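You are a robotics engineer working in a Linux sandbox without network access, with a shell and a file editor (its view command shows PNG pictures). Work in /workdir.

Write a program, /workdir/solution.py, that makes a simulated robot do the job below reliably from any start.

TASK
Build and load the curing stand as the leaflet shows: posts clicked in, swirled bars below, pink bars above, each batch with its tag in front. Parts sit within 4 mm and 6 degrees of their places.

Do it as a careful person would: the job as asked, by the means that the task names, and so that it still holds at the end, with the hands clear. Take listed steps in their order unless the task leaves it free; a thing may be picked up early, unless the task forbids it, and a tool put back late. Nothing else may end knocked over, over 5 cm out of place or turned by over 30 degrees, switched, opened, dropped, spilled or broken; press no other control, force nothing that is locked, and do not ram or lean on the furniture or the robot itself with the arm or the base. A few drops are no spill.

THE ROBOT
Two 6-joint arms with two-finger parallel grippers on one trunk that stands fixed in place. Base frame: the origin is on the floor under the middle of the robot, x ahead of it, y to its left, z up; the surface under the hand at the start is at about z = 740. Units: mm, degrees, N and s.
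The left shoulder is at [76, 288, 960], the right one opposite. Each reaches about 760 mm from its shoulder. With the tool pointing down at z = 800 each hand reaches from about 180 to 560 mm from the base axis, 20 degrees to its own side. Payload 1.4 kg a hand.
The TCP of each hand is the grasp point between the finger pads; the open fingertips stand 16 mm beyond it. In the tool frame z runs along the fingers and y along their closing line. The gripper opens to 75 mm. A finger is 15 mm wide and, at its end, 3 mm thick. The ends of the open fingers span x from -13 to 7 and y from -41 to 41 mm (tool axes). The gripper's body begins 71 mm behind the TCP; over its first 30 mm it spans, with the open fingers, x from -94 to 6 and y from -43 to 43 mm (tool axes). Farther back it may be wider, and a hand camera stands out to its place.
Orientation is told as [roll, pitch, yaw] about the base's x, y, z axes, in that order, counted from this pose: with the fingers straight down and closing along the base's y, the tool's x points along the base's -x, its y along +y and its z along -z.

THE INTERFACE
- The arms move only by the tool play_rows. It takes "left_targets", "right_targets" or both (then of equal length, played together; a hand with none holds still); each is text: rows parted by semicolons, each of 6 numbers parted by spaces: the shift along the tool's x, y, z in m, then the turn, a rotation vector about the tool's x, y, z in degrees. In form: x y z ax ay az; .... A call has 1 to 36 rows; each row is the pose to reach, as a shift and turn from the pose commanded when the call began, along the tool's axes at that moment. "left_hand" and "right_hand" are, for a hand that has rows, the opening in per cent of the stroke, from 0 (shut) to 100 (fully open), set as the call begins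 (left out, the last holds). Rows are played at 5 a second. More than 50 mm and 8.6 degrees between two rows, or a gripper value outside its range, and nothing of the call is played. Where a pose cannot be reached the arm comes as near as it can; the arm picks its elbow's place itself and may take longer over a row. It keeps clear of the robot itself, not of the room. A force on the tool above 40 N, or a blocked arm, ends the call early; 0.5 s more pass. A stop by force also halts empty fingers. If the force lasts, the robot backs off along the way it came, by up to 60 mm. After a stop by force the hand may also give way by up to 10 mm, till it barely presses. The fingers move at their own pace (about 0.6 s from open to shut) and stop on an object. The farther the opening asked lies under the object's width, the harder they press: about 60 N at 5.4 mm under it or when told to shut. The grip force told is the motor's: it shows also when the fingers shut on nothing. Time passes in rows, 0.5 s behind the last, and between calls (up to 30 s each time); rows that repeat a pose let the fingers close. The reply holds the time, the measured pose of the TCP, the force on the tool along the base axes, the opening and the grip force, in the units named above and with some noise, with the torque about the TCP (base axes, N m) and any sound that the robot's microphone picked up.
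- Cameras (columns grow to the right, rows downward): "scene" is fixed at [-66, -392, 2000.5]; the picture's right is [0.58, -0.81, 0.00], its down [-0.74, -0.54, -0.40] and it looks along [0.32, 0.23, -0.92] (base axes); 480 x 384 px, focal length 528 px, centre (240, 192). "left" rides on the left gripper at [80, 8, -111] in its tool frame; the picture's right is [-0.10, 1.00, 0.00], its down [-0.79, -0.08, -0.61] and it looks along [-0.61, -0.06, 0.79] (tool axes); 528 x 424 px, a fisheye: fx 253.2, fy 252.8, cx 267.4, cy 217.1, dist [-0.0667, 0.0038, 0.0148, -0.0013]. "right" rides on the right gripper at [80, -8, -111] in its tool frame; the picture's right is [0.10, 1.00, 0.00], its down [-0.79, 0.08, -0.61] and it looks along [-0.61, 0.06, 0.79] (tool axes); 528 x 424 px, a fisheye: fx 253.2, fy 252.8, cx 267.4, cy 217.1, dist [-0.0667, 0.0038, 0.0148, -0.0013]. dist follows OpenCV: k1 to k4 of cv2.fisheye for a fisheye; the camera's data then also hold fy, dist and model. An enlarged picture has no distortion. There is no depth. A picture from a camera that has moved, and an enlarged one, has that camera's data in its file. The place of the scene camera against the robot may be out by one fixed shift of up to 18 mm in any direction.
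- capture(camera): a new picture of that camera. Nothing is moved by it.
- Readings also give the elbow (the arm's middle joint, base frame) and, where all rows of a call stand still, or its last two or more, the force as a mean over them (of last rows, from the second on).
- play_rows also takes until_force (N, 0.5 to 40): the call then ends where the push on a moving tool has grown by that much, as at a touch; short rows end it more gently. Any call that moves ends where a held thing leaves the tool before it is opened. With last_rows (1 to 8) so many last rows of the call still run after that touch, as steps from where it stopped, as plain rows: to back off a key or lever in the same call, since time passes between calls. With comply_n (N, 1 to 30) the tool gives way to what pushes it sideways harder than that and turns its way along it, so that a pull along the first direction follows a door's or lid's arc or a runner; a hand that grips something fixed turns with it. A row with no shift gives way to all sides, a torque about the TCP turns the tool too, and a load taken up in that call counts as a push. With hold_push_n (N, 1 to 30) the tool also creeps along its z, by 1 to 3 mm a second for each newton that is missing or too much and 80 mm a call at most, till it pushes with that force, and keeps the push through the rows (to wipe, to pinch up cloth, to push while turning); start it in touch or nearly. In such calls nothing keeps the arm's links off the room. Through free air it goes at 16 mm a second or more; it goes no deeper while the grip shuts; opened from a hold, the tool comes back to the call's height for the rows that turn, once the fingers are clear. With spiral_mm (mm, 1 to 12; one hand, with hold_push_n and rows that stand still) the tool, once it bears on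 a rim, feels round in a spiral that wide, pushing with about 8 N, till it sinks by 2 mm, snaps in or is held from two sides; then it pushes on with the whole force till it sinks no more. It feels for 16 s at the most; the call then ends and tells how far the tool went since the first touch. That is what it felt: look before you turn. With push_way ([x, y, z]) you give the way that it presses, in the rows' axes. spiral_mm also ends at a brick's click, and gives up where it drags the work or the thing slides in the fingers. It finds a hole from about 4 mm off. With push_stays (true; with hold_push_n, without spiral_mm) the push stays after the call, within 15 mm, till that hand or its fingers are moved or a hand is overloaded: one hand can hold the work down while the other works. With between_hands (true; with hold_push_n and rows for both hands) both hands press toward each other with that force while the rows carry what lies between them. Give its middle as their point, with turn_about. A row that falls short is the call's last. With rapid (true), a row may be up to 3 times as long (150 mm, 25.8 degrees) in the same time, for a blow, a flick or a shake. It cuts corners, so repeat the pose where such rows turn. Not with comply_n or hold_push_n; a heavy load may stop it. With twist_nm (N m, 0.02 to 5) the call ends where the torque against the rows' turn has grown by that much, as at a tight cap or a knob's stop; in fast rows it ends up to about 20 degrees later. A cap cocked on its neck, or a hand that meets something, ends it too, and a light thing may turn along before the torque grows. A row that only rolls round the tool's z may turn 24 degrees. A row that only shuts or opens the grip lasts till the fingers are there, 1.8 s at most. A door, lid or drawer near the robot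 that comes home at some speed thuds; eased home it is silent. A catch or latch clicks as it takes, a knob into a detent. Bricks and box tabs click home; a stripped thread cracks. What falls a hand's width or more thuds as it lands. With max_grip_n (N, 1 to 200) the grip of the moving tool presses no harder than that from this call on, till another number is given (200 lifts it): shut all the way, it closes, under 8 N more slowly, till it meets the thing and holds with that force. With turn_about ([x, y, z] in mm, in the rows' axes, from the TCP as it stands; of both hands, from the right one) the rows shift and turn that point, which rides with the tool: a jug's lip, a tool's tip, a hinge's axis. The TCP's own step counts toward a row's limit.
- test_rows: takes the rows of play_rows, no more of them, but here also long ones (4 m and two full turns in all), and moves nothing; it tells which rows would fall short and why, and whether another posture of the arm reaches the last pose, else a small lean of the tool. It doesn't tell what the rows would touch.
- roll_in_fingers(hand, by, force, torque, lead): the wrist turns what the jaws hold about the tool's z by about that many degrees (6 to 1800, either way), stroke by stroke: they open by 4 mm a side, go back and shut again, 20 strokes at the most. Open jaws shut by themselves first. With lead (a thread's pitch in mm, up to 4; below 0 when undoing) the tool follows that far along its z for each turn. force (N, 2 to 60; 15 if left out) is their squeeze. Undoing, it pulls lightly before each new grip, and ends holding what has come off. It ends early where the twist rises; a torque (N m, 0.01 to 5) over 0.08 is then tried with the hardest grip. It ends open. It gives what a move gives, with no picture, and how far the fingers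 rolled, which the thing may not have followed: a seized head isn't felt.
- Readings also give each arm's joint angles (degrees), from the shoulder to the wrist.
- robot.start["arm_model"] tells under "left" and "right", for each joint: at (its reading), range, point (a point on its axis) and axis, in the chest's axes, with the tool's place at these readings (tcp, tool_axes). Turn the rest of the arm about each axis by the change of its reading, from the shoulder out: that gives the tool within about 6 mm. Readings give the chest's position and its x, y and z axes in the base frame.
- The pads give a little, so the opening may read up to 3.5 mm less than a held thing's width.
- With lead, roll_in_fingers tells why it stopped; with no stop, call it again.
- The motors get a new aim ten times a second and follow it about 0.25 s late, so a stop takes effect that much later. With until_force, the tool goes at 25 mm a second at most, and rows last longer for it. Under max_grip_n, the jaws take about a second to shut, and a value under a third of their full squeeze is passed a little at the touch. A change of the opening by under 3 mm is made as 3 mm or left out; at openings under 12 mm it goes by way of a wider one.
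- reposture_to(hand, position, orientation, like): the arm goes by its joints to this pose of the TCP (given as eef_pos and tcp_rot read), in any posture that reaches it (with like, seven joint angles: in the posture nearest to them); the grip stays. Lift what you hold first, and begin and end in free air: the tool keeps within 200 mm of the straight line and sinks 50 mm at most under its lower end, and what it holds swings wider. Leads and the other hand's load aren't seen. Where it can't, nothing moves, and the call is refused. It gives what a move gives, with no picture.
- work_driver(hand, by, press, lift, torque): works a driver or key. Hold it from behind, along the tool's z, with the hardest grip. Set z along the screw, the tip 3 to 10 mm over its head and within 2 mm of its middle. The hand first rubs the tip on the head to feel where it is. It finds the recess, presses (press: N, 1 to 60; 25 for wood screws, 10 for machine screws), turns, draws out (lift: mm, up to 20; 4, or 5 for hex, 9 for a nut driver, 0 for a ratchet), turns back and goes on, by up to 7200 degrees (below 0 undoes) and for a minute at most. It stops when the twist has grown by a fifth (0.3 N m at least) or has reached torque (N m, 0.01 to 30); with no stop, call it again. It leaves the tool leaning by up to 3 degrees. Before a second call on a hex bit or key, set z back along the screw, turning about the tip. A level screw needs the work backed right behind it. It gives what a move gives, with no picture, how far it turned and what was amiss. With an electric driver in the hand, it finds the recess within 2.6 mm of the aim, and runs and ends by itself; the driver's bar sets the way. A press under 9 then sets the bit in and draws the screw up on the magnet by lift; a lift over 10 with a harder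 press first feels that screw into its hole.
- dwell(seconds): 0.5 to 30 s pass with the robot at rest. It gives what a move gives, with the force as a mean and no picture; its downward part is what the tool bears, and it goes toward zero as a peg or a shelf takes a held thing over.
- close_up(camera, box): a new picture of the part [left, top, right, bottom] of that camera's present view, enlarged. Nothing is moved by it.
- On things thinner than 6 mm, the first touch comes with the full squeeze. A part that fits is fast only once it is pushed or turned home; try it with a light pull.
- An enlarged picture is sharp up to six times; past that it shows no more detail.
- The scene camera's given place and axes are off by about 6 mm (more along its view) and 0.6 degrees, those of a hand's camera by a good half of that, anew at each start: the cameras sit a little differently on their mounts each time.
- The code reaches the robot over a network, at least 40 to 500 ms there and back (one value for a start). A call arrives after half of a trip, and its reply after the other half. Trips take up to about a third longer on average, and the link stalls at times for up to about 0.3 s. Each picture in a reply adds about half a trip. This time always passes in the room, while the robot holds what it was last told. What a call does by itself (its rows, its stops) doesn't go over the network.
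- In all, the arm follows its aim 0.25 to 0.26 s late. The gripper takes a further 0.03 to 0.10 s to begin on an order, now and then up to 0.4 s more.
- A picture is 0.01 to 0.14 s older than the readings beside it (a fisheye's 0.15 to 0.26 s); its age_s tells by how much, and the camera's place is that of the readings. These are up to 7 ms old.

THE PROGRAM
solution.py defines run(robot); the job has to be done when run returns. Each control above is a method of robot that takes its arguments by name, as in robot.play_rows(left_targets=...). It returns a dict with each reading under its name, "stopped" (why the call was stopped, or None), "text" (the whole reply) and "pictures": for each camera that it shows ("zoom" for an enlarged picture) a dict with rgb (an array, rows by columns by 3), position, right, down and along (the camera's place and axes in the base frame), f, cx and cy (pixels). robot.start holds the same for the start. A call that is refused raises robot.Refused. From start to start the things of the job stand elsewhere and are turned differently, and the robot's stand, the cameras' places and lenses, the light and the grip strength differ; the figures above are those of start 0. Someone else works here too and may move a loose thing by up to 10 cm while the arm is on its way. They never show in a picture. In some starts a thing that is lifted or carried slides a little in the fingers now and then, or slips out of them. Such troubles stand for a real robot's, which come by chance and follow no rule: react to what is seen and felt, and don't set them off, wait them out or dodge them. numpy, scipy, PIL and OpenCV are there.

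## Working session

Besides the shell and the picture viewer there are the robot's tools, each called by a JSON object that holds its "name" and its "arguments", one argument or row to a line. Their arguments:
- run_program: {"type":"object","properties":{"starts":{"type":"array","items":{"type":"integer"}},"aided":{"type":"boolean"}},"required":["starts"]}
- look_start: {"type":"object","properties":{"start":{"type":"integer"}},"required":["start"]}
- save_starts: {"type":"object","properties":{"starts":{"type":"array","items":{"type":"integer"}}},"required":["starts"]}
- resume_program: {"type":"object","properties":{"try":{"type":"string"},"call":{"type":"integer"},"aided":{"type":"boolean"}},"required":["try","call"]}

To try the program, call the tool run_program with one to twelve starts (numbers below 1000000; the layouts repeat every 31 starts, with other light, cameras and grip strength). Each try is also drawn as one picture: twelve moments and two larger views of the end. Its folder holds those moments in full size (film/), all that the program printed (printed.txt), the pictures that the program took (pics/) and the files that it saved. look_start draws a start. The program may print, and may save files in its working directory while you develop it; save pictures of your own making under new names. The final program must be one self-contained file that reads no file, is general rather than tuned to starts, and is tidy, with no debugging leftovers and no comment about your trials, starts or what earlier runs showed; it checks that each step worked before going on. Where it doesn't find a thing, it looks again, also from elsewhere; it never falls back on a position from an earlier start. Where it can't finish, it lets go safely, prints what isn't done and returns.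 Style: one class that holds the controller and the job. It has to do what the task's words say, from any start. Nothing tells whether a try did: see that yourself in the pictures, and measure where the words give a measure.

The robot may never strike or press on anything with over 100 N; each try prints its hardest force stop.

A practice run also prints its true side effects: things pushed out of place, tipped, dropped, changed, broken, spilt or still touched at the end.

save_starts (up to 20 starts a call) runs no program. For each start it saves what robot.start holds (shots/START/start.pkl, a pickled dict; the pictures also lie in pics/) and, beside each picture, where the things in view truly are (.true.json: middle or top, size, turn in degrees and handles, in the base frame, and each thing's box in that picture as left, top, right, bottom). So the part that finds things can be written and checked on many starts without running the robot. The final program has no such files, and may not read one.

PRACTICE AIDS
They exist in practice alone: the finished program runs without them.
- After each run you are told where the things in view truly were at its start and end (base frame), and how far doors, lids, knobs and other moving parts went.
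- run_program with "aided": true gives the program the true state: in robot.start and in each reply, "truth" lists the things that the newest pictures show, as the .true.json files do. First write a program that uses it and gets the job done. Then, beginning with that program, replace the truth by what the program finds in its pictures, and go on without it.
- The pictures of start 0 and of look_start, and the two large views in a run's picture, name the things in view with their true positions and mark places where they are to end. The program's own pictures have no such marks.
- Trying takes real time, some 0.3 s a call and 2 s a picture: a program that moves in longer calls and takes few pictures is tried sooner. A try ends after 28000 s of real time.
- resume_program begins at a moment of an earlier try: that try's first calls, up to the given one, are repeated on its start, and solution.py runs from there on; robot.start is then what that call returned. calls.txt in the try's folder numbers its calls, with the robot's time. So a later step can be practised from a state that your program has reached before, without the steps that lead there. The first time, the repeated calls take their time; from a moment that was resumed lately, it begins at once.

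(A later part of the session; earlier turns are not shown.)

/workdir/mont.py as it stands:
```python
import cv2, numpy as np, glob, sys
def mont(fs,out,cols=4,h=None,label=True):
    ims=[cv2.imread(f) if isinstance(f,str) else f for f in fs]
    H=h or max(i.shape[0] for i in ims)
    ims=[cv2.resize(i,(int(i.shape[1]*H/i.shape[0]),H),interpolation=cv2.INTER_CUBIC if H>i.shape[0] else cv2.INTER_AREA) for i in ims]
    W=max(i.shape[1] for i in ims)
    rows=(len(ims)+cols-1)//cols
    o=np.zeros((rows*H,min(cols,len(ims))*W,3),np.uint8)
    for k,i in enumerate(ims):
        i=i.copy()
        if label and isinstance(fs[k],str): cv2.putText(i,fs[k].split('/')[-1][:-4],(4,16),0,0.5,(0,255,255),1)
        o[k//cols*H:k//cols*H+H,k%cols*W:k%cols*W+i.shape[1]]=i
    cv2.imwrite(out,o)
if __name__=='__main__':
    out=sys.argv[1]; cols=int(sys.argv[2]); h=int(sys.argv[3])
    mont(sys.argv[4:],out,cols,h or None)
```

```bash
cd /workdir && cat parts/f_job.py
```

```text
    # ------------------------------------------------------------ planning a transfer

    def grasps(self, part, goal, awkward):
        """Ways to hold a part, the likeliest first; awkward ones (1 or 2) are off its middle, by the fingertips or steep.

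        Each gives the hand, the part's turn at the pick and at the goal (it looks the same either way),
        the tool's pose in the part's frame, and how far the tool leans sideways at the pick."""
        def grasp(tilt, shift=(0, 0, 0), yaw=0):
            R = tool_turn(yaw, tilt)
            return pose(np.array([0, 0, part.style.height]) + shift - R @ PAD, R)

        def bearing(hand, T):
            return np.degrees(np.arctan2(*(T[:3, 3] - shoulder(hand))[1::-1])) - heading(T)

        hands = sorted(SIDE, key=lambda hand: -SIDE[hand] * (part.T[1, 3] + goal[1, 3]))
        if part.kind == 'post':
            swings = (0, 25, -25, 50, -50)
            return [(hand, bearing(hand, part.T) + a, bearing(hand, goal) + b, grasp(tilt), 0)
                    for tilt, hand, b, a in product((43, 50) if awkward else (15, 22, 29, 36), hands, swings, swings)]
        if part.kind == 'green shelf':
            return [(hand, 0, 0, grasp(tilt, (0, 48 * SIDE[hand] if awkward else 0, 0)), 0)
                    for tilt, hand in product((10, 5, 15, 0, 20, -5), hands)]
        if part.style is FACE_STYLE:
            return [(hand, 0, 0, grasp(tilt, (0, -15, 0), 90), -lean) for lean, tilt, hand in
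                    product((15, 18) if awkward else (0, 3, 6, 9, 12), (35, 40, 10, 0) if awkward == 2 else (25, 20, 30), hands)]
        if 'tag' in part.kind:
            return [(hand, 0, 0, grasp(tilt), lean) for lean, tilt, hand in
                    product((3, -3, 9, -9) if awkward else (0, 6, -6), (20, 25, 15, 30, 32.5, 35, 40), hands)]
        shifts, tilts = [(x, 0, 9 * bool(awkward)) for x in (0, -20, 20, -31, 31)[:1 + 2 * awkward]], (10, 20, 0, 28, -10, 35)
        if awkward == 2:
            return [(hand, flip, 0, grasp(tilt, shift), lean) for hand, lean, shift, tilt, flip in
                    product(sorted(SIDE, key=lambda hand: -SIDE[hand] * part.T[1, 3]), (17, -17, 21, -21), shifts, tilts, (0, 180))]
        return [(hand, flip, 0, grasp(tilt, shift), lean) for lean, shift, tilt, hand, flip in
                product((0, 7, -7, 14, -14), shifts, tilts, hands, (0, 180))]

    def in_reach(self, plan, spare):
        """Whether the arm reaches both ends of a plan with that much to spare."""
        pick, place, entry = self.ends(plan)
        return all(self.reaches(plan.hand, tool, margin + spare) for tool, margin in (
            (pick, 2), (place, 4), (entry, 3), (raised(pick, plan.part.style.clear), -1), (raised(entry, 15), 1)))

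    def ends(self, plan):
        """The tool's poses at the pick, at the seat and at the seat's mouth; a brushing grasp only draws its bar out."""
        if plan.brushing:
            return (plan.part.T @ plan.taking,) * 3
        return (plan.part.T @ plan.taking, plan.base.T @ plan.seat @ plan.grasp,
                plan.base.T @ self.mouth(plan.part.kind, plan.seat) @ plan.grasp)

    @staticmethod
    def leeway(plan, opening):
        """How far fingers so wide open stay from the part as they pass it, and from its neighbours."""
        points, itself = hand_points(opening), solids([(plan.part.T, BOXES[plan.part.kind])])
        tools = [raised(plan.part.T @ plan.taking, z) for z in (0, 10, 20)]
        return (min(gap(apply(T, points[points[:, 2] > 12] if plan.brushing else points), itself) for T in tools),
                gap(apply(tools[0], points[points[:, 2] > -55]), plan.others))

    def fits(self, plan, spare):
        """Whether the hand has room at both ends of a plan, with that much to spare."""
        style = plan.part.style
        return (self.leeway(plan, plan.opening)[0] >= min(2.2 + spare / 3, 3.8, style.room)
                and all(self.clearance(plan.hand, raised(T, z), hand_points(opening), plan.others, max(spare - style.room, 0)) >= min(spare, style.room)
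                        for T, opening in zip(self.ends(plan), (plan.opening, style.width + 8, style.width)) for z in (0, 15, 30)))

    def plan(self, parts, base, *seats):
        """A way to bring one of the parts to one of the seats on the base, with room to spare if there is any; else None."""
        demands = (8, 0), (5, 0), (2.5, 0), (4, 1), (2, 1), (2, 2), (0.5, 0), (0.5, 1), (0.5, 2)
        for (spare, awkward), part, seat in product(demands, parts, seats):
            style, others, brushing = part.style, self.obstacles(part), awkward == 2 and 'bar' in part.kind and part.base is self.table
            for hand, turn, end_turn, grasp, lean in self.grasps(part, base.T @ seat, awkward):
                pad = apply(grasp, PAD)
                pivot = pad - (0, 0, 14 * brushing)
                leaning = nudged(pose(pivot), np.r_[0, 0, 0, lean * np.cross(grasp[:3, 1], [0, 0, 1])]) @ pose(-pivot)
                plan = Bag(hand=hand, part=part, base=base, seat=seat @ pose(R=rz(end_turn)), turn=pose(R=rz(turn)), grasp=grasp,
                           taking=pose(R=rz(turn)) @ leaning @ grasp, spare=spare, others=others, brushing=brushing)
                ends = self.ends(plan)[:2]
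                if (any(joint_margin(joints(hand, T)) < -12 for T in ends) or any(np.allclose(plan.taking, T) for T in part.failed)
                        or not self.in_reach(plan, spare)):
                    continue
                for plan.opening in sorted(style.width + OPENINGS, key=lambda opening: -min(self.leeway(plan, opening))):
                    if self.fits(plan, spare):
                        if brushing or self.route(hand, *(raised(T, style.depth + 10) for T in ends), self.loaded_hand(part, inv(grasp)), others):
                            self.note('plan', part.kind, part.number, hand, 'turn', turn, end_turn, 'tilt', np.degrees(np.arcsin(grasp[:3, 2] @ np.cross(grasp[:3, 1], [0, 0, 1]))), 'lean', lean, 'at', pad, 'open', plan.opening, 'spare', spare, self.leeway(plan, plan.opening), 'J3', self.posture(hand, raised(ends[0], style.clear))[2])
                            return plan
                        break
        return None

    # ------------------------------------------------------------ taking and setting parts

    def follow(self, view, part):
        """Refits a part that stands where it was last seen; False if it is not there."""
        if part.number < len(self.marks):
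            return view.support.get(part.kind, 0) > 0.7
        fits, view.tool = [], self.true_pose(view.hand)
        for wide in (1, 3):
            T, support = self.fit([view], part, part.T, part.style.spread * wide)
            self.note('follow', part.kind, part.number, offset(part.T, T), support)
            fits.append((support - 0.02 * (wide - 1), T))
            if support > 0.8:
                break
        support, T = max(fits, key=lambda fit: fit[0])
        if support > PROOF[part.kind]:
            self.set_at(part, part.base, T)
        return support > PROOF[part.kind]

    def approach(self, plan):
        """Looks at the part from just above it; False if the plan no longer suits what is seen."""
        hand, part, style = plan.hand, plan.part, plan.part.style
        self.travel(hand, raised(part.T @ plan.taking, style.clear), plan.opening)
        view = self.look(hand)
        if not self.follow(view, part):
            part.failed.append(plan.taking)
            raise Trouble('the %s is not where it was' % part.kind, part)
        for other in self.parts:
            if other is not part and other.T is not None and other.base is self.table and np.linalg.norm(offset(other.T, part.T)[:3]) < 90:
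                self.follow(view, other)
        plan.others = self.obstacles(part)
        astray, spare = offset(view.tool, raised(part.T @ plan.taking, style.clear))[:3], 0.6 * min(plan.spare, 5)
        return np.linalg.norm(astray) < 12 and self.in_reach(plan, spare) and self.fits(plan, spare)

    def check_grip(self, view, part, hanging):
        """Refits the held part: as a rule it has hardly moved; else it has turned or, if it hangs free, slid down."""
        play, start, best = part.style.play, view.tool @ part.grip, 0.5
        wide = np.maximum(3 * play, (4, 0, 0, 0, 6, 0))
        for slide, spread, enough in ((0, play, 1), (6, play, 0.88), (12, play, 0.88), (0, wide, 0.6), (10, wide, 0.6)):
            if best < enough and (hanging or not slide):
                T, support = self.fit([view], part, raised(start, -slide), spread, apply(view.tool, PAD))
                if support > best + 0.07:
                    self.note('grip', part.kind, offset(start, T), support)
                    part.grip, best = inv(view.tool) @ T, support

    def sight(self, view, part, base, hanging=False):
        """Measures the held part and its base in one view; gives the base's pose as the tool's readings would have it."""
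        view.tool = self.true_pose(part.hand)
        self.check_grip(view, part, hanging)
        under = self.fit([view], base, base.T, (1.5, 1.5, 2, 0.3, 0.3, 0.3))[0]
        if part.style.narrow:
            close, play = self.enlarged(view, self.foot(part)), part.style.play.clip(0, (0.3, 0.3, 0.3, 0.3, 1, 0.3))
            T, support = self.fit([close], part, view.tool @ part.grip, play, apply(view.tool, PAD))
            for rise in (2.3, -2.3) if 'tag' in part.kind and support < 0.8 else ():    # its top edges are easily mixed up
                other, share = self.fit([close], part, raised(view.tool @ part.grip, rise), play * [1, 1, 1, 1, 3, 1], apply(view.tool, PAD))
                T, support = (other, share) if share > support + 0.1 else (T, support)
            under = self.fit([close], base, under, (0.3, 0.3, 0.03, 0.01, 0.01, 0.02))[0]
            self.note('close', offset(view.tool @ part.grip, T), offset(base.T, under)[:3], support)
            self.zoomed(close, part, T, base, under)
            part.grip = inv(view.tool) @ T
        return under

    def zoomed(self, *a):
        pass

    def foot(self, part):
        return apply(self.true_pose(part.hand) @ part.grip, (0, 0, -part.style.foot))

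    def poise(self, plan, shift):
        """Brings the fingers over the part; where they have little leeway, a look shows whether they have come there."""
        hand, part = plan.hand, plan.part
        for _ in range(3):
            before = self.reading(hand)
            self.trim(hand, shift @ part.T @ plan.taking, 1.5 * GRASP_SLACK)
            if min(self.leeway(plan, plan.opening)) > 7.5 or np.linalg.norm(offset(before, self.reading(hand))[:2]) < 0.5:
                return
            if not self.follow(self.look(hand), part):
                raise Trouble('the %s is not where it was' % part.kind, part)
            self.note('poise', offset(shift @ part.T @ plan.taking, self.true_pose(hand)))

    def take(self, plan):
        hand, part, style, aside = plan.hand, plan.part, plan.part.style, np.zeros(3)

        def pick(height=0.0):
            return raised(part.T @ plan.taking, height)

        for _ in range(3):
            self.poise(plan, pose(aside + (0, 0, style.clear)))
            self.glide(hand, [raised(self.true_pose(hand), pick()[2, 3] - self.true_pose(hand)[2, 3])], 15)
            miss, across = offset(pick(), self.true_pose(hand)), unit(pick()[:3, 1] * [1, 1, 0])
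            if miss[2] < 9:
                break
            self.note('BLOCKED', miss)
            aside = across * np.clip((aside - 0.6 * miss[:3]) @ across, -3, 3)
            self.glide(hand, [pose(aside) @ pick(style.clear)], 15)
        else:
            part.failed.append(plan.taking)
            raise Trouble('the fingers do not pass the %s' % part.kind, part)
        self.trim(hand, pick(), GRASP_SLACK, pulses=5)
        self.note('at grasp', offset(pick(), self.true_pose(hand)))
        step = offset(inv(plan.taking) @ plan.turn, inv(self.true_pose(hand)) @ part.T @ plan.turn) * [1, 0, 1, 0, 1, 0]
        self.set_fingers(hand, 0, style.force)
        self.note('closed', self.opening(hand), self.reply[hand + '_grip_force'])
        excess = self.opening(hand) - style.width
        if plan.brushing or not -0.5 * style.width < excess < (1 if 'bar' in part.kind else 2):
            if 'bar' in part.kind and part.base is self.table and -4 < excess < 8:
                self.draw_out(plan)
            part.failed.append(plan.taking)
            self.set_fingers(hand, plan.opening)
            self.glide(hand, [pick(style.clear)], 15)
            raise Trouble('the fingers have no good hold of the %s' % part.kind, part)
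        plan.source, from_table, part.origin = pick(), part.base is self.table, (part.base, part.seat)
        part.hand, part.grip, part.base, part.done = hand, nudged(inv(plan.grasp), step), None, False
        if part.kind == 'swirled bar':
            view = self.look(hand)
            if from_table:
                self.find_foot(view, part)
            self.learn_stripes(view, part)
        self.glide(hand, [raised(plan.source, style.depth + 10)], 8)

    def draw_out(self, plan):
        """Shifts a bar that leaning fingers pinch askew away from the trunk, to where it can be taken squarely."""
        hand, bar, start = plan.hand, plan.part, self.true_pose(plan.hand)
        carried = np.r_[self.loaded_hand(bar, inv(start) @ bar.T), hand_points(plan.opening)]
        far = next((x for x in (30, 22, 15, 10) if gap(apply(pose((x, 0, 8)) @ start, carried), plan.others) > 4), 0)
        self.glide(hand, [pose(step) @ start for step in ((0, 0, 3), (far, 0, 3), (far, 0, 0))], 8)
        self.set_at(bar, self.table, pose((far, 0, 0)) @ bar.T)
        self.note('drawn', far, self.opening(hand))

    def hover(self, part, mouth):
        """The tool's pose from which the shoulder alone would swing the held part down to a pose."""
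        return self.swung(part.hand, mouth @ inv(part.grip), HOVER)

    @staticmethod
    def mouth(kind, seat):
        """Where a part enters its seat; a post leans, so that the hole's rim guides the edge of its peg."""
        style = STYLES[kind]
        if kind == 'post':
            return seat @ pose((-POST_SHORT, 0, 0), ry(POST_LEAN)) @ pose((0, 0, style.foot))
        return raised(seat, style.depth)

    def line_up(self, part, base, mouth, slack):
        """Steers the held part, by sight, over the mouth of its seat."""
        hand = part.hand
        for k in range(6):
            view = self.look(hand)
            if view.support.get(base.kind, 0) < 0.5:
                raise Trouble('the %s is not where it was' % base.kind, base)
            hover = self.hover(part, self.sight(view, part, base, True) @ mouth)
            tip = apply(part.grip, (0, 0, -part.style.foot))
            miss = self.misses(hand, self.read_pose(hand, hover), tip, True)[0]
            self.note('miss', miss)
            if k and (np.abs(miss) < 1.3 * slack).all():
                return
            if np.linalg.norm(miss * [1, 1, 0.5, 2, 2, 2]) > 12:
                self.travel(hand, raised(hover, 6))
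            else:
                self.trim(hand, hover, slack, tip, True)

    def miss(self, part, T):
        """How far the held part is from a pose by the readings."""
        return offset(T, self.true_pose(part.hand) @ part.grip)

    def land(self, part, base, mouth):
        """Swings the lined-up part down and says whether it has entered.

        Resting on the rim it is at a known height, which shows how far its distance from the camera was misjudged."""
        hand, before = part.hand, np.inf
        for _ in range(3):
            self.swing(hand, min(-7 - self.miss(part, base.T @ mouth)[2], -5))
            view = self.capture(hand)
            under = self.sight(view, part, base)
            miss = self.miss(part, under @ mouth)
            flex = miss[2] - self.miss(part, base.T @ mouth)[2]
            self.note('in', self.miss(part, base.T @ mouth), 'seen', miss, self.reply[hand + '_wrist_force'])
            if miss[2] < -3:
                return np.abs(miss[3:5]).max() < 5 and np.abs(miss[:2]).max() < (3 if part.style.narrow else 6)
            if flex > (0.8 if part.style.narrow else 1.6) or before - 0.7 < miss[2] < 1:
                ray = self.foot(part) - (view.tool @ view.mount)[:3, 3]
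                if part.style.narrow and miss[2] < 7:
                    part.grip = inv(view.tool) @ pose(-ray * miss[2] / ray[2]) @ view.tool @ part.grip
                break
            before = miss[2]
        return False

    def feel_in(self, post, place):
        """Lands the leaning post, slides it on till its peg catches in the hole and rights it; says whether it has sunk in."""
        hand = post.hand
        for _ in range(3):
            height = self.foot(post)[2] - place[2, 3]
            if height < 0.3:
                break
            self.swing(hand, -4 - height)
        q, start, ahead = self.angles(hand), self.foot(post), place[:3, 0]
        way = unit(ahead @ self.misses(hand, self.reading(hand), apply(post.grip, (0, 0, -PEG_DOWN)), False)[1][:3, 3:5])
        leads = [friction(q) * np.r_[0, 1, 0, way + 1.2 * rock * way[::-1] * [1, -1], 0] for rock in (0, 1, 1, -1, -1, 0)]
        for force in (1.0, 1.5, 2.0, 2.5, 3.0):
            self.play(hand, [self.aim_for(hand, q, lead, force * ahead - [0, 0, 3]) for lead in leads])
            self.note('slid', force, apply(inv(place), start), (self.foot(post) - start) @ place[:3, :3])
            if (self.foot(post) - start) @ ahead > 2.5:
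                break
        upright = pose(self.foot(post) + [0, 0, PEG_DOWN - 3], place[:3, :3])
        self.glide(hand, [upright @ inv(post.grip)], 2.5, push=0.5 * ahead - [0, 0, 5])
        miss = self.miss(post, self.sight(self.capture(hand), post, self.bottom) @ inv(self.bottom.T) @ place)
        self.note('in', self.miss(post, place), 'seen', miss, self.reply[hand + '_wrist_force'])
        return miss[2] < PEG_DOWN - 4 and np.linalg.norm(miss[:2]) < 5

    def click_home(self, post, place):
        """Presses a post that stands in its hole, ever harder, till it clicks."""
        hand = post.hand
        self.glide(hand, [place @ inv(post.grip)], 6)
        self.note('down', self.miss(post, place), self.reply[hand + '_wrist_force'])
        q, force = self.angles(hand), 0
        for more in (10, 17, 21, 25, 29, 33):
            pressed = self.press(hand, q, np.r_[np.linspace(force, more, 4)[1:], more, more])
            force, clicked = more, 'snap' in self.reply['text']
            self.note('press', force, self.miss(post, place), self.reply[hand + '_wrist_force'], clicked)
            if clicked or not pressed:
                break
        if pressed:
            self.press(hand, self.angles(hand), np.linspace(force, 0, 6)[1:])
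        return clicked

    def put(self, part, base, seat):
        """Lands the held part lightly on its seat, time and again and ever farther from the middle, until it goes in."""
        hand, style, mouth = part.hand, part.style, self.mouth(part.kind, seat)
        self.travel(hand, raised(self.hover(part, base.T @ mouth), 6))
        outward = unit((seat[:3, 3] - apply(inv(base.T), shoulder(hand)))[:2])
        for aside in SEARCH * style.stride + style.ahead * outward:
            self.line_up(part, base, pose((*aside, 0)) @ mouth, style.slack)
            if part.kind == 'post':
                if self.feel_in(part, base.T @ seat) and self.click_home(part, base.T @ seat):
                    return
            elif self.land(part, base, mouth) and self.lower(part, base, seat):
                return
            height = self.miss(part, base.T @ mouth)[2]
            if height < -4 or part.kind == 'post':
                self.glide(hand, [raised(self.true_pose(hand), HOVER + 4 - height)], 10)
            else:
                self.swing(hand, max(HOVER + 2 - height, 5))
        raise Trouble('the %s does not go in' % part.kind)

    def stand(self, tag, seat):
        """Sets a tag down between the barely open fingers, and rights it with them till it is seen to stand by itself."""
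        hand = tag.hand
        self.travel(hand, raised(self.table.T @ seat, 16) @ inv(tag.grip))
        for height in (8, 1.5):
            self.look(hand)
            self.trim(hand, raised(self.table.T @ seat, height) @ inv(tag.grip), np.array([4, 4, 1.5, 0.7, 0.7, 3]), pulses=6)
        self.note('stand', self.miss(tag, self.table.T @ seat), self.reply[hand + '_wrist_force'])
        for _ in range(6):
            self.set_fingers(hand, CAGE)
            self.play(hand, [self.aim[hand]] * 3)
            view = self.capture(hand)
            close = self.enlarged(view, self.foot(tag))
            T, support = self.fit([close], tag, view.tool @ tag.grip, (1, 1, 1.5, 0.5, 2, 0.5), self.foot(tag))
            self.note('cage', self.opening(hand), offset(view.tool @ tag.grip, T), np.degrees(T[2, 0]), support)
            if support > 0.7 and abs(T[2, 0]) < np.radians(1.3):
                return
            self.set_fingers(hand, 0)
        raise Trouble('the %s does not stand' % tag.kind)

    def lower(self, part, base, seat):
        """Lowers a part that has entered its seat and says whether it has reached the bottom."""
        hand = part.hand
        for beyond in (2, 7):
            self.glide(hand, [raised(base.T @ seat, -beyond) @ inv(part.grip)], 6)
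            self.note('down', self.miss(part, base.T @ seat), self.reply[hand + '_wrist_force'])
            if self.miss(part, base.T @ seat)[2] < 1.5:
                break
        miss = self.miss(part, self.sight(self.capture(hand), part, base) @ seat)
        self.note('seen', miss)
        return self.sits(part.kind, miss)

    @staticmethod
    def sits(kind, miss):
        """Whether a part that misses its seat by so much is down in it at every corner."""
        rise = miss[2] + np.radians(np.abs(miss[3:5])) @ BOXES[kind][:, 1, 1::-1].max(0)
        return -3.5 < miss[2] and rise < 3.5 and np.linalg.norm(miss[:2]) < 4 and np.abs(miss[3:]).max() < 5

    def let_go(self, part, base, seat):
        """Opens the fingers, draws back and sees whether the part sits in its place."""
        hand, style = part.hand, part.style
        if base is self.table:
            T = inv(base.T) @ self.true_pose(hand) @ part.grip
            seat = pose((*T[:2, 3], seat[2, 3]), rz(heading(T)))
        part.hand = part.stripes = None
        self.set_in(part, base, seat)
        self.set_fingers(hand, style.width + (22 if base is self.table else 9))
        if part is self.green:
            self.doubt(part, 5 * LYING, afresh=True)
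        self.doubt(self.bottom, LYING)
        self.glide(hand, [raised(self.true_pose(hand), style.clear)], 12)
        view = self.look(hand)
        if part.kind != 'post':
            self.check_seat(view, part)
        part.done = base is not self.table

    def check_seat(self, view, part):
        """Raises Trouble unless the part is seen in its seat; another pose has to fit clearly better to be believed."""
        fits = [self.fit([view], part, part.T, spread) for spread in ((1, 1, 0.5, 0.5, 1, 1), (2, 2, 4, 4, 4, 3))]
        T, support = max(fits, key=lambda fit: fit[1] + 0.2 * self.sits(part.kind, offset(part.T, fit[0])))
        self.note('result', part.kind, offset(part.T, T), support)
        if support < PROOF[part.kind] - 0.1:
            raise Trouble('the %s is not seen in its place' % part.kind, part)
        if not self.sits(part.kind, offset(part.T, T)):
            self.set_at(part, part.base, T)
            raise Trouble('the %s sits badly' % part.kind)

    def transfer(self, planner):
        """Carries out what the planner proposes, asking it anew where a close look shows things otherwise."""
        if not self.held(self.task.hand):
            for k in range(5):
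                plan = planner()
                if plan is None:
                    raise Trouble('no arm reaches')
                self.task = plan
                if k == 0:
                    self.checkpoint(plan.part.kind.replace(' ', '_'))
                if self.approach(plan):
                    break
            self.take(plan)
        part, base, seat = self.task.part, self.task.base, self.task.seat
        if base is self.table:
            self.stand(part, seat)
        else:
            self.put(part, base, seat)
        self.let_go(part, base, seat)

    # ------------------------------------------------------------ the leaflet's steps

    def next_bar(self, shelf, kind):
        """Fills the pockets from the far end; a pocket beyond the first arm's reach is served by way of a nearer one."""
        seats, bars = [pose((0, y, POCKET_FLOOR + BAR[2])) for y in POCKETS], self.of_kind(kind)
        loose = sorted((bar for bar in bars if not bar.done), key=lambda bar: (bar.base is not shelf, bar.T[0, 3]))
        filled = {np.abs(POCKETS - bar.seat[1, 3]).argmin(): bar for bar in bars if bar.done}
        side = 1 if kind == BATCH['left'] else -1
        empty = sorted((k for k in range(6) if k not in filled), key=lambda k: side * k)
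        passing = [bar for k, bar in filled.items() if side * k > side * empty[0]]
        plan = self.plan(passing + loose, shelf, seats[empty[0]])
        for k in empty[1:]:
            plan = plan or self.plan(loose, shelf, seats[k])
        return plan

    def next_post(self):
        posts = self.of_kind('post')
        x, y = HOLES[sum(post.done for post in posts)]
        loose = sorted((post for post in posts if not post.done), key=lambda post: (post.base is self.rack, -y * post.T[1, 3]))
        return self.plan(loose, self.bottom, pose((x, y, SHELF_TOP)))

    def aside(self, tag):
        """A plan to stand a tag on the table: where the swirled bars were, or else beyond the pink ones."""
        def spots(xs, ys, yaws):
            return [pose((x, self.bottom.T[1, 3] + y, TABLE + TAG[2]), rz(yaw)) for y, x, yaw in product(ys, xs, yaws)]

        obstacles, room = self.obstacles(tag), lattice((-25, -35, 0), (25, 35, 30), 10)
        beyond = sorted(spots(range(355, 480, 20), range(-380, -345, 5), (-90,)), key=lambda T: -gap(apply(T, room), obstacles, 40.0))
        return self.plan([tag], self.table, *(inv(self.table.T) @ T for T in spots((325,), (245,), (0,)) + beyond[:3]))

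    def fill(self, kind, planner, finished=lambda part: part.done):
        troubles = 0
        while not all(finished(part) for part in self.parts if part.kind == kind):
            try:
                self.transfer(planner)
            except Trouble as trouble:
                self.note('TROUBLE', trouble)
                self.checkpoint('trouble')
                troubles += 1
                if troubles > 7:
                    raise
                self.recover(trouble.missing)

    def recover(self, missing):
        """Draws the working hand up, and looks for what has gone missing."""
        hand, tool = self.task.hand, self.true_pose(self.task.hand)
        for rise in 45, 30, 15:
            if tool[2, 3] + rise < 960 and self.reaches(hand, raised(tool, rise), 0):
                self.glide(hand, [raised(tool, rise)], 12)
                break
        if missing is None:
            self.look(hand)
        elif missing.number < len(self.marks):
            self.refind_mark(missing, hand)
        else:
            self.refind_part(missing, hand)

    def give_up(self):
        """Sets what is held down where it came from, and takes the hands away."""
        hand, part = self.task.hand, self.held(self.task.hand)
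        if part:
            with suppress(Trouble):
                self.travel(hand, raised(self.task.source, part.style.depth + 10))
                self.glide(hand, [self.task.source], 8)
            part.hand = None
            self.set_fingers(hand, part.style.width + 12)
            self.glide(hand, [raised(self.true_pose(hand), part.style.clear)], 12)
        self.rest()

    def rest(self):
        for hand in SIDE:
            self.travel(hand, REST[hand])

    def checkpoint(self, name):
        pass

    def build(self):
        bottom, green, slot = self.bottom, self.green, pose((SLOT_X, 0, SLOT_FLOOR + TAG[2]))
        swirl_tag, rose_tag = self.of_kind('swirl tag'), self.of_kind('rose tag')
        self.fill('swirled bar', lambda: self.next_bar(bottom, 'swirled bar'))
        self.fill('swirl tag', lambda: self.plan(swirl_tag, bottom, slot))
        # The built stand bars the way to the rack, so the rose tag waits on the table for its turn.
        rose_tag[0].style = FACE_STYLE
        self.fill('rose tag', lambda: self.aside(rose_tag[0]), lambda tag: tag.base is self.table)
        rose_tag[0].style = TAG_STYLE
        self.fill('post', self.next_post)
        self.fill('green shelf', lambda: self.plan([green], bottom, pose((0, 0, SHELF_TOP + POST_BODY))))
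        self.fill('pink bar', lambda: self.next_bar(green, 'pink bar'))
        self.fill('rose tag', lambda: self.plan(rose_tag, green, slot))
        self.rest()

    def work(self):
        try:
            self.survey()
            self.build()
        except (Trouble, self.robot.Refused) as trouble:
            self.note('GIVEUP', trouble)
            undone = Counter(PARTS) - Counter(part.kind for part in self.parts if part.done)
            print('Stopped because %s. Not in place: %s.' % (trouble, ', '.join('%s (%d)' % item for item in undone.items()) or 'nothing'))
            with suppress(Trouble, self.robot.Refused):
                self.give_up()
        else:
            print('The stand is built and loaded.')


def run(robot):
    Job(robot).work()
```

```bash
cd /workdir && cat dev.py whole.py lg.sh mkres.sh ed.py t136.py; ls runs | tail -15
```

```text
"""development wrapper: logs, overlays, checkpoints"""
import pickle,glob,time,os,traceback
import numpy as np
np.set_printoptions(precision=2,suppress=True,linewidth=220)
import core
from core import *
LOG=open('log.txt','w')
class Proxy:
    def __init__(s,r): s._r=r; s.n=0; s.start=r.start; s.Refused=r.Refused; s.truth=None
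    def __getattr__(s,k):
        f=getattr(s._r,k)
        def g(**kw):
            s.n+=1; r=f(**kw)
            if 'truth' in r: s.truth=r['truth']
            return r
        return g
def fmt(x):
    if isinstance(x,dict): return ' '.join(f'{k[0]}{fmt(v)}' for k,v in x.items())
    if isinstance(x,(float,np.floating)): return '%.2f'%x
    if isinstance(x,(np.ndarray,list,tuple)):
        try: return '['+' '.join('%.1f'%v if abs(v)>=3 else '%.2f'%v for v in np.ravel(x))+']'
        except Exception: return str(x)
    return str(x)
def draw(j,v,sc=2,extra=()):
    im=np.clip(v.image[:,:,::-1],0,255).astype(np.uint8); im=cv2.resize(im,None,fx=sc,fy=sc,interpolation=cv2.INTER_CUBIC)
    for p,T in [(p,j.pose_in(v,p)) for p in j.parts if p.T is not None]+list(extra):
        rows=j.showing(v,p,T)
        if not len(rows): continue
        w=borne_out(j.scan(v,rows,T,2)[0])
        for u,ww in zip(pixels_of(v,apply(T,rows[:,:3])),w):
            x,y=((u+.5)*sc).astype(int); im[max(y-1,0):y+1,max(x-1,0):x+1]=(255,0,0) if ww>.4 else (0,0,255)
    return im
class Dev(Job):
    def __init__(s,robot):
        s.pend=None; s.rec=[]
        super().__init__(Proxy(robot))
    def note(s,*w): print(s.robot.n,'%.0f'%s.reply['t'],*[fmt(x) for x in w],file=LOG,flush=True)
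    def flush(s):
        if s.pend is not None:
            v,n=s.pend; s.pend=None
            cv2.imwrite('o%04d.jpg'%n,draw(s,v))
            rec=dict(vars(v)); rec['lens']={k:x for k,x in v.lens.items() if k!='rgb'}; rec['image']=np.clip(v.image,0,255).astype(np.uint8)
            pickle.dump((rec,s.snapshot()),open('v%04d.pkl'%n,'wb'))
    def view_from(s,h,pic):
        s.flush(); v=super().view_from(h,pic); s.pend=(v,s.robot.n); return v
    def play(s,*a,**k):
        s.flush(); return super().play(*a,**k)
    def register(s,v,g=None):
        pre=s.true_pose(v.hand,v.read); super().register(v,g); s.note('look',v.hand,v.tool[:3,3],'jump',offset(pre,v.tool),v.support)
    def snapshot(s):
        d={k:v for k,v in vars(s).items() if k not in('robot','pend','rec')}; d['reply']={k:v for k,v in s.reply.items() if k!='pictures'}; return d
    def checkpoint(s,name):
        s.flush(); pickle.dump(s.snapshot(),open('ck%04d_%s.pkl'%(s.robot.n,name),'wb')); s.note('CHECKPOINT',name)
    @classmethod
    def restore(cls,robot,path):
        s=cls.__new__(cls); vars(s).update(pickle.load(open(path,'rb'))); s.pend=None; s.robot=Proxy(robot); s.defaults(); s.robot.n=int(os.path.basename(path)[2:6]); return s
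    def zoomed(s,v,part,T,base,under):
        im=np.clip(v.image[:,:,::-1],0,255).astype(np.uint8).copy()
        for p,X in ((part,T),(base,under))[:2-(base is s.table)]:
            rows=s.showing(v,p,X)
            if len(rows):
                for u,w in zip(pixels_of(v,apply(X,rows[:,:3])),borne_out(s.scan(v,rows,X,2)[0])): im[int(u[1]+.5),int(u[0]+.5)]=(255,255,0) if w>.4 else (0,0,255)
        cv2.imwrite('z%04d.png'%s.robot.n,im)
        rec=dict(vars(v)); rec['lens']={k:x for k,x in v.lens.items() if k!='rgb'}; rec['image']=np.clip(v.image,0,255).astype(np.uint8); rec['partT']=T; rec['under']=under
        pickle.dump((rec,s.snapshot()),open('v%04d.pkl'%s.robot.n,'wb'))
    def pulsed(s,h,q,step,pulse): s.note('  pulse',step,s.angles(h)-q)
    def defaults(s):
        for p in s.parts: vars(p).setdefault('failed',[]); vars(p).setdefault('origin',None)
        for k,v in dict(aim_doubt={hand: 4*LOST_AIM for hand in SIDE},stickiness={hand: np.array([0.15, 0.05, 0, 0, 0, 0]) for hand in SIDE}).items():
            if not hasattr(s,k): setattr(s,k,v)
def guarded(j,f):
    try: f()
    except Exception: traceback.print_exc(file=LOG); LOG.flush(); print(traceback.format_exc().split('\n')[-2][-150:])
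    j.flush(); j.checkpoint('end')
import sys; sys.path.insert(0,'/workdir')
from dev import *
def run(robot):
    j=Dev(robot); guarded(j,j.work)
#!/bin/sh
# lg.sh run [from] [to] : compact log
awk -v a=${2:-0} -v b=${3:-99999} '($1~/^[0-9]+$/) && $1>=a && $1<=b' $1/log.txt | grep -v -E "${X:- glide | pulse | look |CHECKPOINT}" | sed -e 's/\([ [-]\)0\.\([0-9]\)/\1.\2/g' | cut -c1-${W:-200}
#!/bin/sh
# mkres.sh CKPATH 'python statement using j' : writes a resume wrapper as solution.py
cat > solution.py <<EOF
import sys; sys.path.insert(0,'/workdir')
from dev import *
def run(robot):
    j=Dev.restore(robot,'/workdir/runs/$1.pkl')
    def go():
        $2
    guarded(j,go)
EOF
def sub(path,a,b,cnt=1):
    path='/workdir/parts/'+path
    s=open(path).read(); assert s.count(a)>=1,(path,a); open(path,'w').write(s.replace(a,b) if cnt==0 else s.replace(a,b,cnt))
def between(path,a,b,new):
    path='/workdir/parts/'+path
    s=open(path).read(); i=s.index(a); k=s.index(b,i) if b else len(s); open(path,'w').write(s[:i]+new+s[k:])
A,B,C,D,E,F='a_geometry.py b_models.py c_seeing.py d_moving.py e_job.py f_job.py'.split()
from ld import *
import glob
run=sys.argv[1]
for f in sorted(glob.glob('runs/%s/z*.png'%run)):
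    n=int(f[-8:-4])
    if not int(sys.argv[2])<=n<=int(sys.argv[3]): continue
    j,v=load(run,n); p=j.held(v.hand); base=j.bottom if p.kind!='rose tag' else j.green
    g=inv(v.tool)@v.partT; mouth=v.under@pose((SLOT_X,0,SLOT_FLOOR+TAG[2]+12))
    G=inv(pose(R=tool_turn(0,20)))
    m=offset(np.eye(4),inv(mouth)@v.partT@pose((0,0,-18))@pose((0,0,0))); m[2]+=18
    print(n,'grip',offset(inv(j.task.grasp),g),'foot',m,'q',j.angles(v.hand),j.reply[v.hand+'_wrist_force'])
046_start41
047_start15
048_start50
049_start133
049_start134
049_start136
049_start137
049_start138
049_start139
049_start140
049_start142
049_start41
049_start42
049_start48
049_start79
```

```bash
cd /workdir && grep -n -E "TROUBLE|GIVEUP|STOP|refound|refind|BLOCKED| plan " runs/049_start133/log.txt | cut -c1-170 | tail -50
```

```text
39:25 72 plan swirled bar 10 right turn 0 0 tilt 10.00 lean 0 at [0.00 0.00 13.0] open 52 spare 8 [12.0 12.2] J3 65.59
80:51 132 plan swirled bar 8 right turn 180 0 tilt 20.00 lean 0 at [0.00 0.00 13.0] open 38 spare 8 [5.0 4.7] J3 60.59
134:81 191 plan swirled bar 9 right turn 180 0 tilt 20.00 lean 0 at [0.00 0.00 13.0] open 48 spare 8 [10.0 9.1] J3 59.07
178:109 248 plan swirled bar 11 left turn 0 0 tilt 35.00 lean 0 at [0.00 0.00 13.0] open 52 spare 8 [12.0 16.3] J3 106.02
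229:143 324 plan swirled bar 7 left turn 180 0 tilt 28.00 lean 0 at [0.00 0.00 13.0] open 52 spare 8 [12.0 20.0] J3 74.24
272:172 386 plan swirled bar 12 left turn 0 0 tilt 20.00 lean 7 at [0.00 0.00 13.0] open 52 spare 8 [9.1 20.0] J3 44.38
290:186 420 STOP stopped in row 9 (left hand): the held thing left the tool; the commanded pose is now the measured one [] 0.00
291:186 420 TROUBLE the swirled bar slipped out
300:194 447 refound swirled bar 0.87 [12.3 24.4 -104.0 1.06 10.6 0.68]
301:194 447 plan swirled bar 12 left turn 0 0 tilt 20.00 lean 14 at [0.00 0.00 13.0] open 52 spare 8 [7.2 20.0] J3 56.22
345:222 520 plan swirl tag 19 left turn 0 0 tilt 40.00 lean -3 at [0.00 0.00 13.0] open 58 spare 4 [3.2 2.73] J3 64.83
350:224 526 plan swirl tag 19 left turn 0 0 tilt 32.50 lean -6 at [0.00 0.00 13.0] open 60 spare 5 [3.4 2.56] J3 45.12
400:254 580 plan rose tag 20 right turn 0 0 tilt 30.00 lean 0 at [0.00 -15.0 13.0] open 16 spare 8 [6.5 5.6] J3 47.69
440:288 657 plan post 6 left turn -25.23 -31.50 tilt 43.00 lean 0 at [0.00 0.00 68.0] open 40 spare 4 [8.2 10.8] J3 53.19
492:330 754 STOP stopped in row 5 (left hand): the arm was blocked; the commanded pose is now the measured one ['heard: snap'] 14.50
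496:333 759 plan post 3 right turn 19.58 26.82 tilt 22.00 lean 0 at [0.00 0.00 68.0] open 32 spare 8 [5.6 7.4] J3 49.63
556:377 854 STOP None ['heard: snap'] 14.60
560:381 862 plan post 5 right turn 3.92 41.09 tilt 36.00 lean 0 at [0.00 0.00 68.0] open 29 spare 8 [6.6 7.5] J3 57.05
610:412 928 STOP None ['heard: snap'] 14.60
614:416 936 plan post 4 right turn 24.35 1.92 tilt 29.00 lean 0 at [0.00 0.00 68.0] open 40 spare 8 [8.8 20.0] J3 58.10
660:448 1003 STOP None ['heard: snap'] 14.70
664:452 1012 plan green shelf 1 right turn 0 0 tilt 5.00 lean 0 at [0.00 0.00 14.0] open 26 spare 8 [5.0 4.2] J3 124.37
718:484 1073 plan pink bar 16 right turn 180 0 tilt 28.00 lean 0 at [0.00 0.00 13.0] open 52 spare 8 [12.0 13.6] J3 147.63
776:523 1153 plan pink bar 15 right turn 0 0 tilt 20.00 lean 0 at [0.00 0.00 13.0] open 48 spare 8 [10.0 11.3] J3 133.06
813:548 1210 plan pink bar 14 right turn 180 0 tilt 10.00 lean 0 at [0.00 0.00 13.0] open 52 spare 8 [11.9 13.6] J3 114.60
853:576 1275 plan pink bar 17 right turn 0 0 tilt 10.00 lean 0 at [0.00 0.00 13.0] open 48 spare 8 [10.0 11.9] J3 94.80
894:602 1333 plan pink bar 13 right turn 180 0 tilt 10.00 lean 0 at [0.00 0.00 13.0] open 52 spare 8 [12.0 20.0] J3 69.85
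910:615 1373 STOP stopped in row 36 (right hand): the held thing left the tool; the commanded pose is now the measured one [] 0.00
911:615 1373 TROUBLE the pink bar slipped out
920:622 1395 refound pink bar 0.09 [27.1 -188.1 -155.7 5.6 -8.2 -90.1]
923:624 1409 refound pink bar 0.06 [27.1 -188.1 -155.7 5.6 -8.2 -90.2]
926:626 1421 refound pink bar 0.05 [27.1 -188.1 -155.8 5.6 -8.2 -90.1]
946:644 1472 GIVEUP a pink bar was not found
```

```bash
cd /workdir && grep -E "TROUBLE|GIVEUP|STOP|refound|refind|BLOCKED| plan " runs/049_start142/log.txt | cut -c1-130 | tail -60
```

```text
23 64 plan swirled bar 10 right turn 180 0 tilt 20.00 lean 0 at [0.00 0.00 13.0] open 52 spare 8 [12.0 11.8] J3 60.77
51 120 plan swirled bar 11 right turn 180 0 tilt 28.00 lean 0 at [0.00 0.00 13.0] open 52 spare 8 [12.0 16.0] J3 53.68
74 163 plan swirled bar 12 left turn 180 0 tilt 28.00 lean 0 at [0.00 0.00 13.0] open 48 spare 8 [9.9 8.2] J3 105.88
115 238 plan swirled bar 7 left turn 180 0 tilt 20.00 lean 0 at [0.00 0.00 13.0] open 48 spare 8 [10.0 8.5] J3 85.07
144 290 plan swirled bar 8 left turn 0 0 tilt 10.00 lean 0 at [0.00 0.00 13.0] open 52 spare 8 [12.0 20.0] J3 53.66
169 337 plan swirled bar 9 left turn 0 0 tilt 0.00 lean -14 at [0.00 0.00 13.0] open 44 spare 5 [3.8 20.0] J3 126.82
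212 406 plan swirl tag 19 left turn 0 0 tilt 20.00 lean -6 at [0.00 0.00 13.0] open 60 spare 8 [3.8 3.0] J3 57.75
245 455 plan rose tag 20 right turn 0 0 tilt 25.00 lean 0 at [0.00 -15.0 13.0] open 27 spare 8 [12.0 5.9] J3 70.82
284 530 plan post 6 left turn -32.94 -27.28 tilt 29.00 lean 0 at [0.00 0.00 68.0] open 40 spare 8 [7.8 6.8] J3 48.25
613 1038 STOP None ['heard: snap'] 14.30
617 1045 plan post 3 right turn 17.02 8.89 tilt 15.00 lean 0 at [0.00 0.00 68.0] open 36 spare 8 [7.4 6.0] J3 60.33
666 1129 STOP None ['heard: snap'] 14.70
670 1136 plan post 5 left turn -36.92 -36.11 tilt 36.00 lean 0 at [0.00 0.00 68.0] open 40 spare 8 [7.3 10.6] J3 50.85
719 1224 STOP None ['heard: snap'] 14.70
723 1232 plan post 4 right turn 22.43 11.21 tilt 15.00 lean 0 at [0.00 0.00 68.0] open 40 spare 8 [8.4 20.0] J3 53.09
761 1303 STOP None ['heard: snap'] 14.70
765 1310 plan green shelf 1 right turn 0 0 tilt 0.00 lean 0 at [0.00 0.00 14.0] open 26 spare 2.50 [5.0 5.0] J3 121.18
793 1358 plan pink bar 15 right turn 180 0 tilt 20.00 lean 0 at [0.00 0.00 13.0] open 41 spare 8 [6.5 7.7] J3 145.10
818 1410 plan pink bar 17 right turn 0 0 tilt 20.00 lean 0 at [0.00 0.00 13.0] open 52 spare 8 [11.9 20.0] J3 131.90
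846 1464 plan pink bar 18 right turn 0 0 tilt 10.00 lean 0 at [0.00 0.00 13.0] open 52 spare 8 [12.0 10.4] J3 113.61
877 1523 plan pink bar 16 right turn 180 0 tilt 10.00 lean 0 at [0.00 0.00 13.0] open 52 spare 8 [12.0 15.3] J3 93.83
926 1603 plan pink bar 14 right turn 0 0 tilt 10.00 lean 0 at [0.00 0.00 13.0] open 52 spare 8 [11.9 20.0] J3 69.21
950 1650 plan pink bar 13 right turn 180 0 tilt 28.00 lean -14 at [0.00 0.00 13.0] open 44 spare 5 [4.1 20.0] J3 145.05
973 1701 plan rose tag 20 left turn 0 0 tilt 20.00 lean 0 at [0.00 0.00 13.0] open 74 spare 8 [12.0 11.6] J3 135.07
```

```bash
cd /workdir && sh lg.sh runs/049_start133 600 630; ls runs/049_start133 | grep -E "o06[0-4]" | tr '\n' ' '; python3 mont.py v/m.jpg 3 420 runs/049_start133/o0612.jpg runs/049_start133/o06{18,20,22}.jpg 2>&1 | tail -1
```

```text
602 1333 result pink bar [-.67 -.97 .06 -1.05 .25 .04] .98
602 1333 plan pink bar 13 right turn 180 0 tilt 10.00 lean 0 at [.00 .00 13.0] open 52 spare 8 [12.0 20.0] J3 69.85
607 1347 follow pink bar 13 [1.42 2.66 -.67 .14 -.04 -.34] .98
609 1351 trim right 2.1y* 2.4x* .5y [-.66 -.72 .61 .15 .28 -.22] st [-.13 .08 -.27 -.30 .05 -.18]
612 1358 trim right 1.1x 1.4y .5r [-.42 .43 .69 .77 .04 -.37] st [-.13 .08 -.27 -.30 .08 -.18]
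612 1358 at grasp [-.39 .47 .74 .77 .03 -.38]
613 1361 closed 27.70 31.00
615 1373 STOP stopped in row 36 (right hand): the held thing left the tool; the commanded pose is now the measured one [] .00
615 1373 TROUBLE the pink bar slipped out
622 1395 refound pink bar .09 [27.1 -188.1 -155.7 5.6 -8.2 -90.1]
624 1409 refound pink bar .06 [27.1 -188.1 -155.7 5.6 -8.2 -90.2]
626 1421 refound pink bar .05 [27.1 -188.1 -155.8 5.6 -8.2 -90.1]
o0602.jpg o0605.jpg o0607.jpg o0618.jpg o0620.jpg o0622.jpg o0624.jpg o0626.jpg o0628.jpg o0630.jpg o0632.jpg o0634.jpg o0636.jpg o0638.jpg o0640.jpg o0642.jpg o0644.jpg AttributeError: 'NoneType' object has no attribute 'shape'
```

```bash
cd /workdir && X=" glide | pulse | look |CHECKPOINT| trim | close | grip | slid " sh lg.sh runs/049_start142 284 615 | cut -c1-140 | head -90
```

```text
284 530 result rose tag [-.10 .19 1.80 .30 .73 .90] 1.00
284 530 plan post 6 left turn -32.94 -27.28 tilt 29.00 lean 0 at [.00 .00 68.0] open 40 spare 8 [7.8 6.8] J3 48.25
289 551 follow post 6 [-.09 -.68 .02 .01 -.01 -.00] .68
289 551 follow post 6 [.01 -.68 .06 .07 -.05 -.00] .70
294 557 follow post 6 [2.09 -.98 .09 .00 .02 .00] .74
294 557 follow post 6 [3.4 -2.04 .69 .04 .12 .00] .79
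294 557 poise [-5.6 1.31 -3.8 -.43 .64 -.41]
296 559 follow post 6 [1.52 -1.64 .14 .01 .04 .00] .77
296 559 follow post 6 [-3.4 2.14 -.25 -.03 -.06 .00] .69
296 559 poise [-2.70 1.69 1.45 -.35 -.51 -.09]
299 562 follow post 6 [-.12 -.05 .09 -.01 .03 .00] .73
299 562 follow post 6 [-1.01 .52 .78 .00 .19 .00] .72
299 562 poise [-1.26 .64 -1.52 -.13 -.25 -.07]
300 566 at grasp [-.27 -.73 -.40 -.12 -.25 -.17]
301 569 closed 14.30 60.40
305 576 miss [-1.06 .71 -3.2 .08 1.04 .01]
313 585 miss [-.52 -1.66 1.76 -.38 .24 -.23]
317 589 miss [.50 .72 1.64 .22 .11 -.14]
320 591 miss [.20 .09 1.63 .05 .20 -.16]
330 613 in [8.2 -6.6 -1.22 .11 .82 .01] seen [9.1 -5.6 -.75 .21 .95 .17] [8.0 -3.1 1.00]
333 616 miss [-6.0 3.7 .41 5.5 11.1 -.08]
336 621 miss [3.6 -.64 -6.5 -.16 -.44 -.00]
352 641 miss [.55 -.44 -1.16 -.28 -.18 -.08]
362 662 in [9.1 -6.8 -.62 -.27 .33 .03] seen [9.9 -6.1 -.09 -.28 .49 .17] [7.3 -3.1 1.20]
365 666 miss [-9.5 4.9 .36 5.9 11.9 -.17]
368 671 miss [3.3 -1.71 -6.9 -.35 -.48 .17]
371 673 miss [.03 -.22 -1.38 -.33 -.37 .17]
379 692 in [9.1 -6.4 -.32 -.14 .56 .39] seen [9.9 -6.0 .05 -.16 .68 .41] [6.5 -2.30 .80]
382 695 miss [-8.5 5.1 .36 5.7 11.7 -.26]
385 700 miss [4.6 .23 -6.0 .12 -.32 .12]
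392 708 miss [-.54 -1.86 .45 -.89 -.06 -.12]
395 710 miss [.48 -.06 -.06 -.55 -.30 .03]
405 732 in [.58 .03 10.1 -.03 -.01 -.19] seen [1.09 -.08 11.0 .00 .05 -.08] [4.9 -1.40 6.4]
408 734 miss [-2.49 -.32 -2.00 5.8 12.7 .11]
411 739 miss [3.4 1.88 -6.0 .39 -.47 -.09]
415 743 miss [-.34 .50 -.16 -.23 -.04 .12]
424 763 in [10.7 -7.4 9.4 -.19 .07 -.00] seen [11.0 -7.4 10.1 -.24 .17 .02] [6.7 -2.30 5.1]
427 766 miss [-9.8 6.4 -1.41 5.9 12.5 -.04]
430 771 miss [2.41 .15 -6.1 -.16 .01 .48]
434 774 miss [-1.19 .08 1.22 -.05 -.44 -.32]
438 778 miss [.26 -.59 1.19 -.18 -.72 -.32]
447 798 in [19.9 -8.3 10.2 .18 -.15 .08] seen [20.4 -8.6 10.9 .07 -.01 .18] [5.8 -2.60 4.6]
450 800 miss [-18.6 5.9 -1.11 6.1 13.0 -.18]
453 805 miss [4.1 -2.73 -7.8 -.28 -.03 -.31]
460 813 miss [1.69 3.0 .80 .65 -.39 .12]
464 817 miss [-.06 .21 .66 .02 .02 -.13]
473 837 in [10.3 -8.3 8.8 -.30 .14 -.12] seen [11.3 -7.6 9.4 -.41 .29 .02] [5.7 -2.80 5.5]
476 839 miss [-10.6 5.4 .30 6.0 12.3 -.02]
479 844 miss [3.5 -1.10 -6.5 -.08 -.22 -.09]
484 850 miss [.37 -.38 -.48 -.43 -.48 -.04]
492 868 in [10.2 -6.1 .32 -.12 .54 .03] seen [10.6 -6.5 1.02 -.15 .66 .08] [6.4 -3.5 2.60]
495 871 miss [-16.4 9.3 16.0 5.5 9.8 1.88]
498 876 miss [.79 -.52 11.8 -.84 -1.36 .14]
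516 898 miss [1.45 .30 -5.5 -.61 .62 .01]
522 904 miss [.87 -.35 1.82 -.82 -.93 .29]
530 914 miss [1.66 -.83 .78 -1.22 -1.54 .33]
538 922 miss [-2.44 .09 -1.95 .40 .84 -.37]
550 945 in [8.0 -4.2 7.8 .05 .42 -.18] seen [8.2 -3.9 9.6 -.01 .23 -.14] [6.0 -1.50 3.2]
553 948 miss [-9.3 5.1 -6.2 6.0 13.2 .15]
556 953 miss [2.23 1.07 -9.7 .24 .67 .29]
562 960 miss [-.58 -.71 1.22 -.08 -.12 -.09]
566 963 miss [.69 .59 1.01 .25 -.26 -.21]
574 981 in [15.8 -5.6 -3.2 .63 .61 .09] seen [16.9 -5.5 -2.13 .63 .47 .12] [7.7 -2.40 -1.70]
577 984 miss [-16.7 2.92 -3.8 5.0 12.7 -.03]
580 988 miss [-.42 .76 -7.6 .73 1.19 -.12]
590 1000 miss [-1.65 .60 2.05 .09 .32 -.16]
596 1006 miss [.11 .79 2.27 .19 .16 -.09]
599 1009 miss [-.33 .52 2.41 .19 .32 .02]
606 1025 in [2.35 -2.18 -2.46 .25 .40 .07] seen [3.3 -1.47 -1.50 .17 .38 .13] [8.3 -3.9 -.90]
607 1027 down [1.68 -.54 -1.89 -.14 .12 .20] [8.8 -4.6 -2.30]
608 1029 press 10 [.74 1.37 -3.2 .25 .39 .27] [.60 -.40 7.7] False
609 1031 press 17 [-.66 2.54 -4.1 .52 .60 .28] [.20 .20 16.4] False
610 1033 press 21 [-2.89 4.0 -6.0 .76 .93 .23] [.80 -.80 19.0] False
611 1034 press 25 [-5.3 5.6 -8.8 1.10 1.33 .34] [-1.10 .80 22.5] False
612 1036 press 29 [-7.0 6.9 -12.1 1.37 1.75 .28] [.50 .40 25.9] False
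613 1038 STOP None ['heard: snap'] 14.30
613 1038 press 33 [-4.8 6.1 -13.2 1.22 1.38 .29] [.00 .50 28.2] True
```

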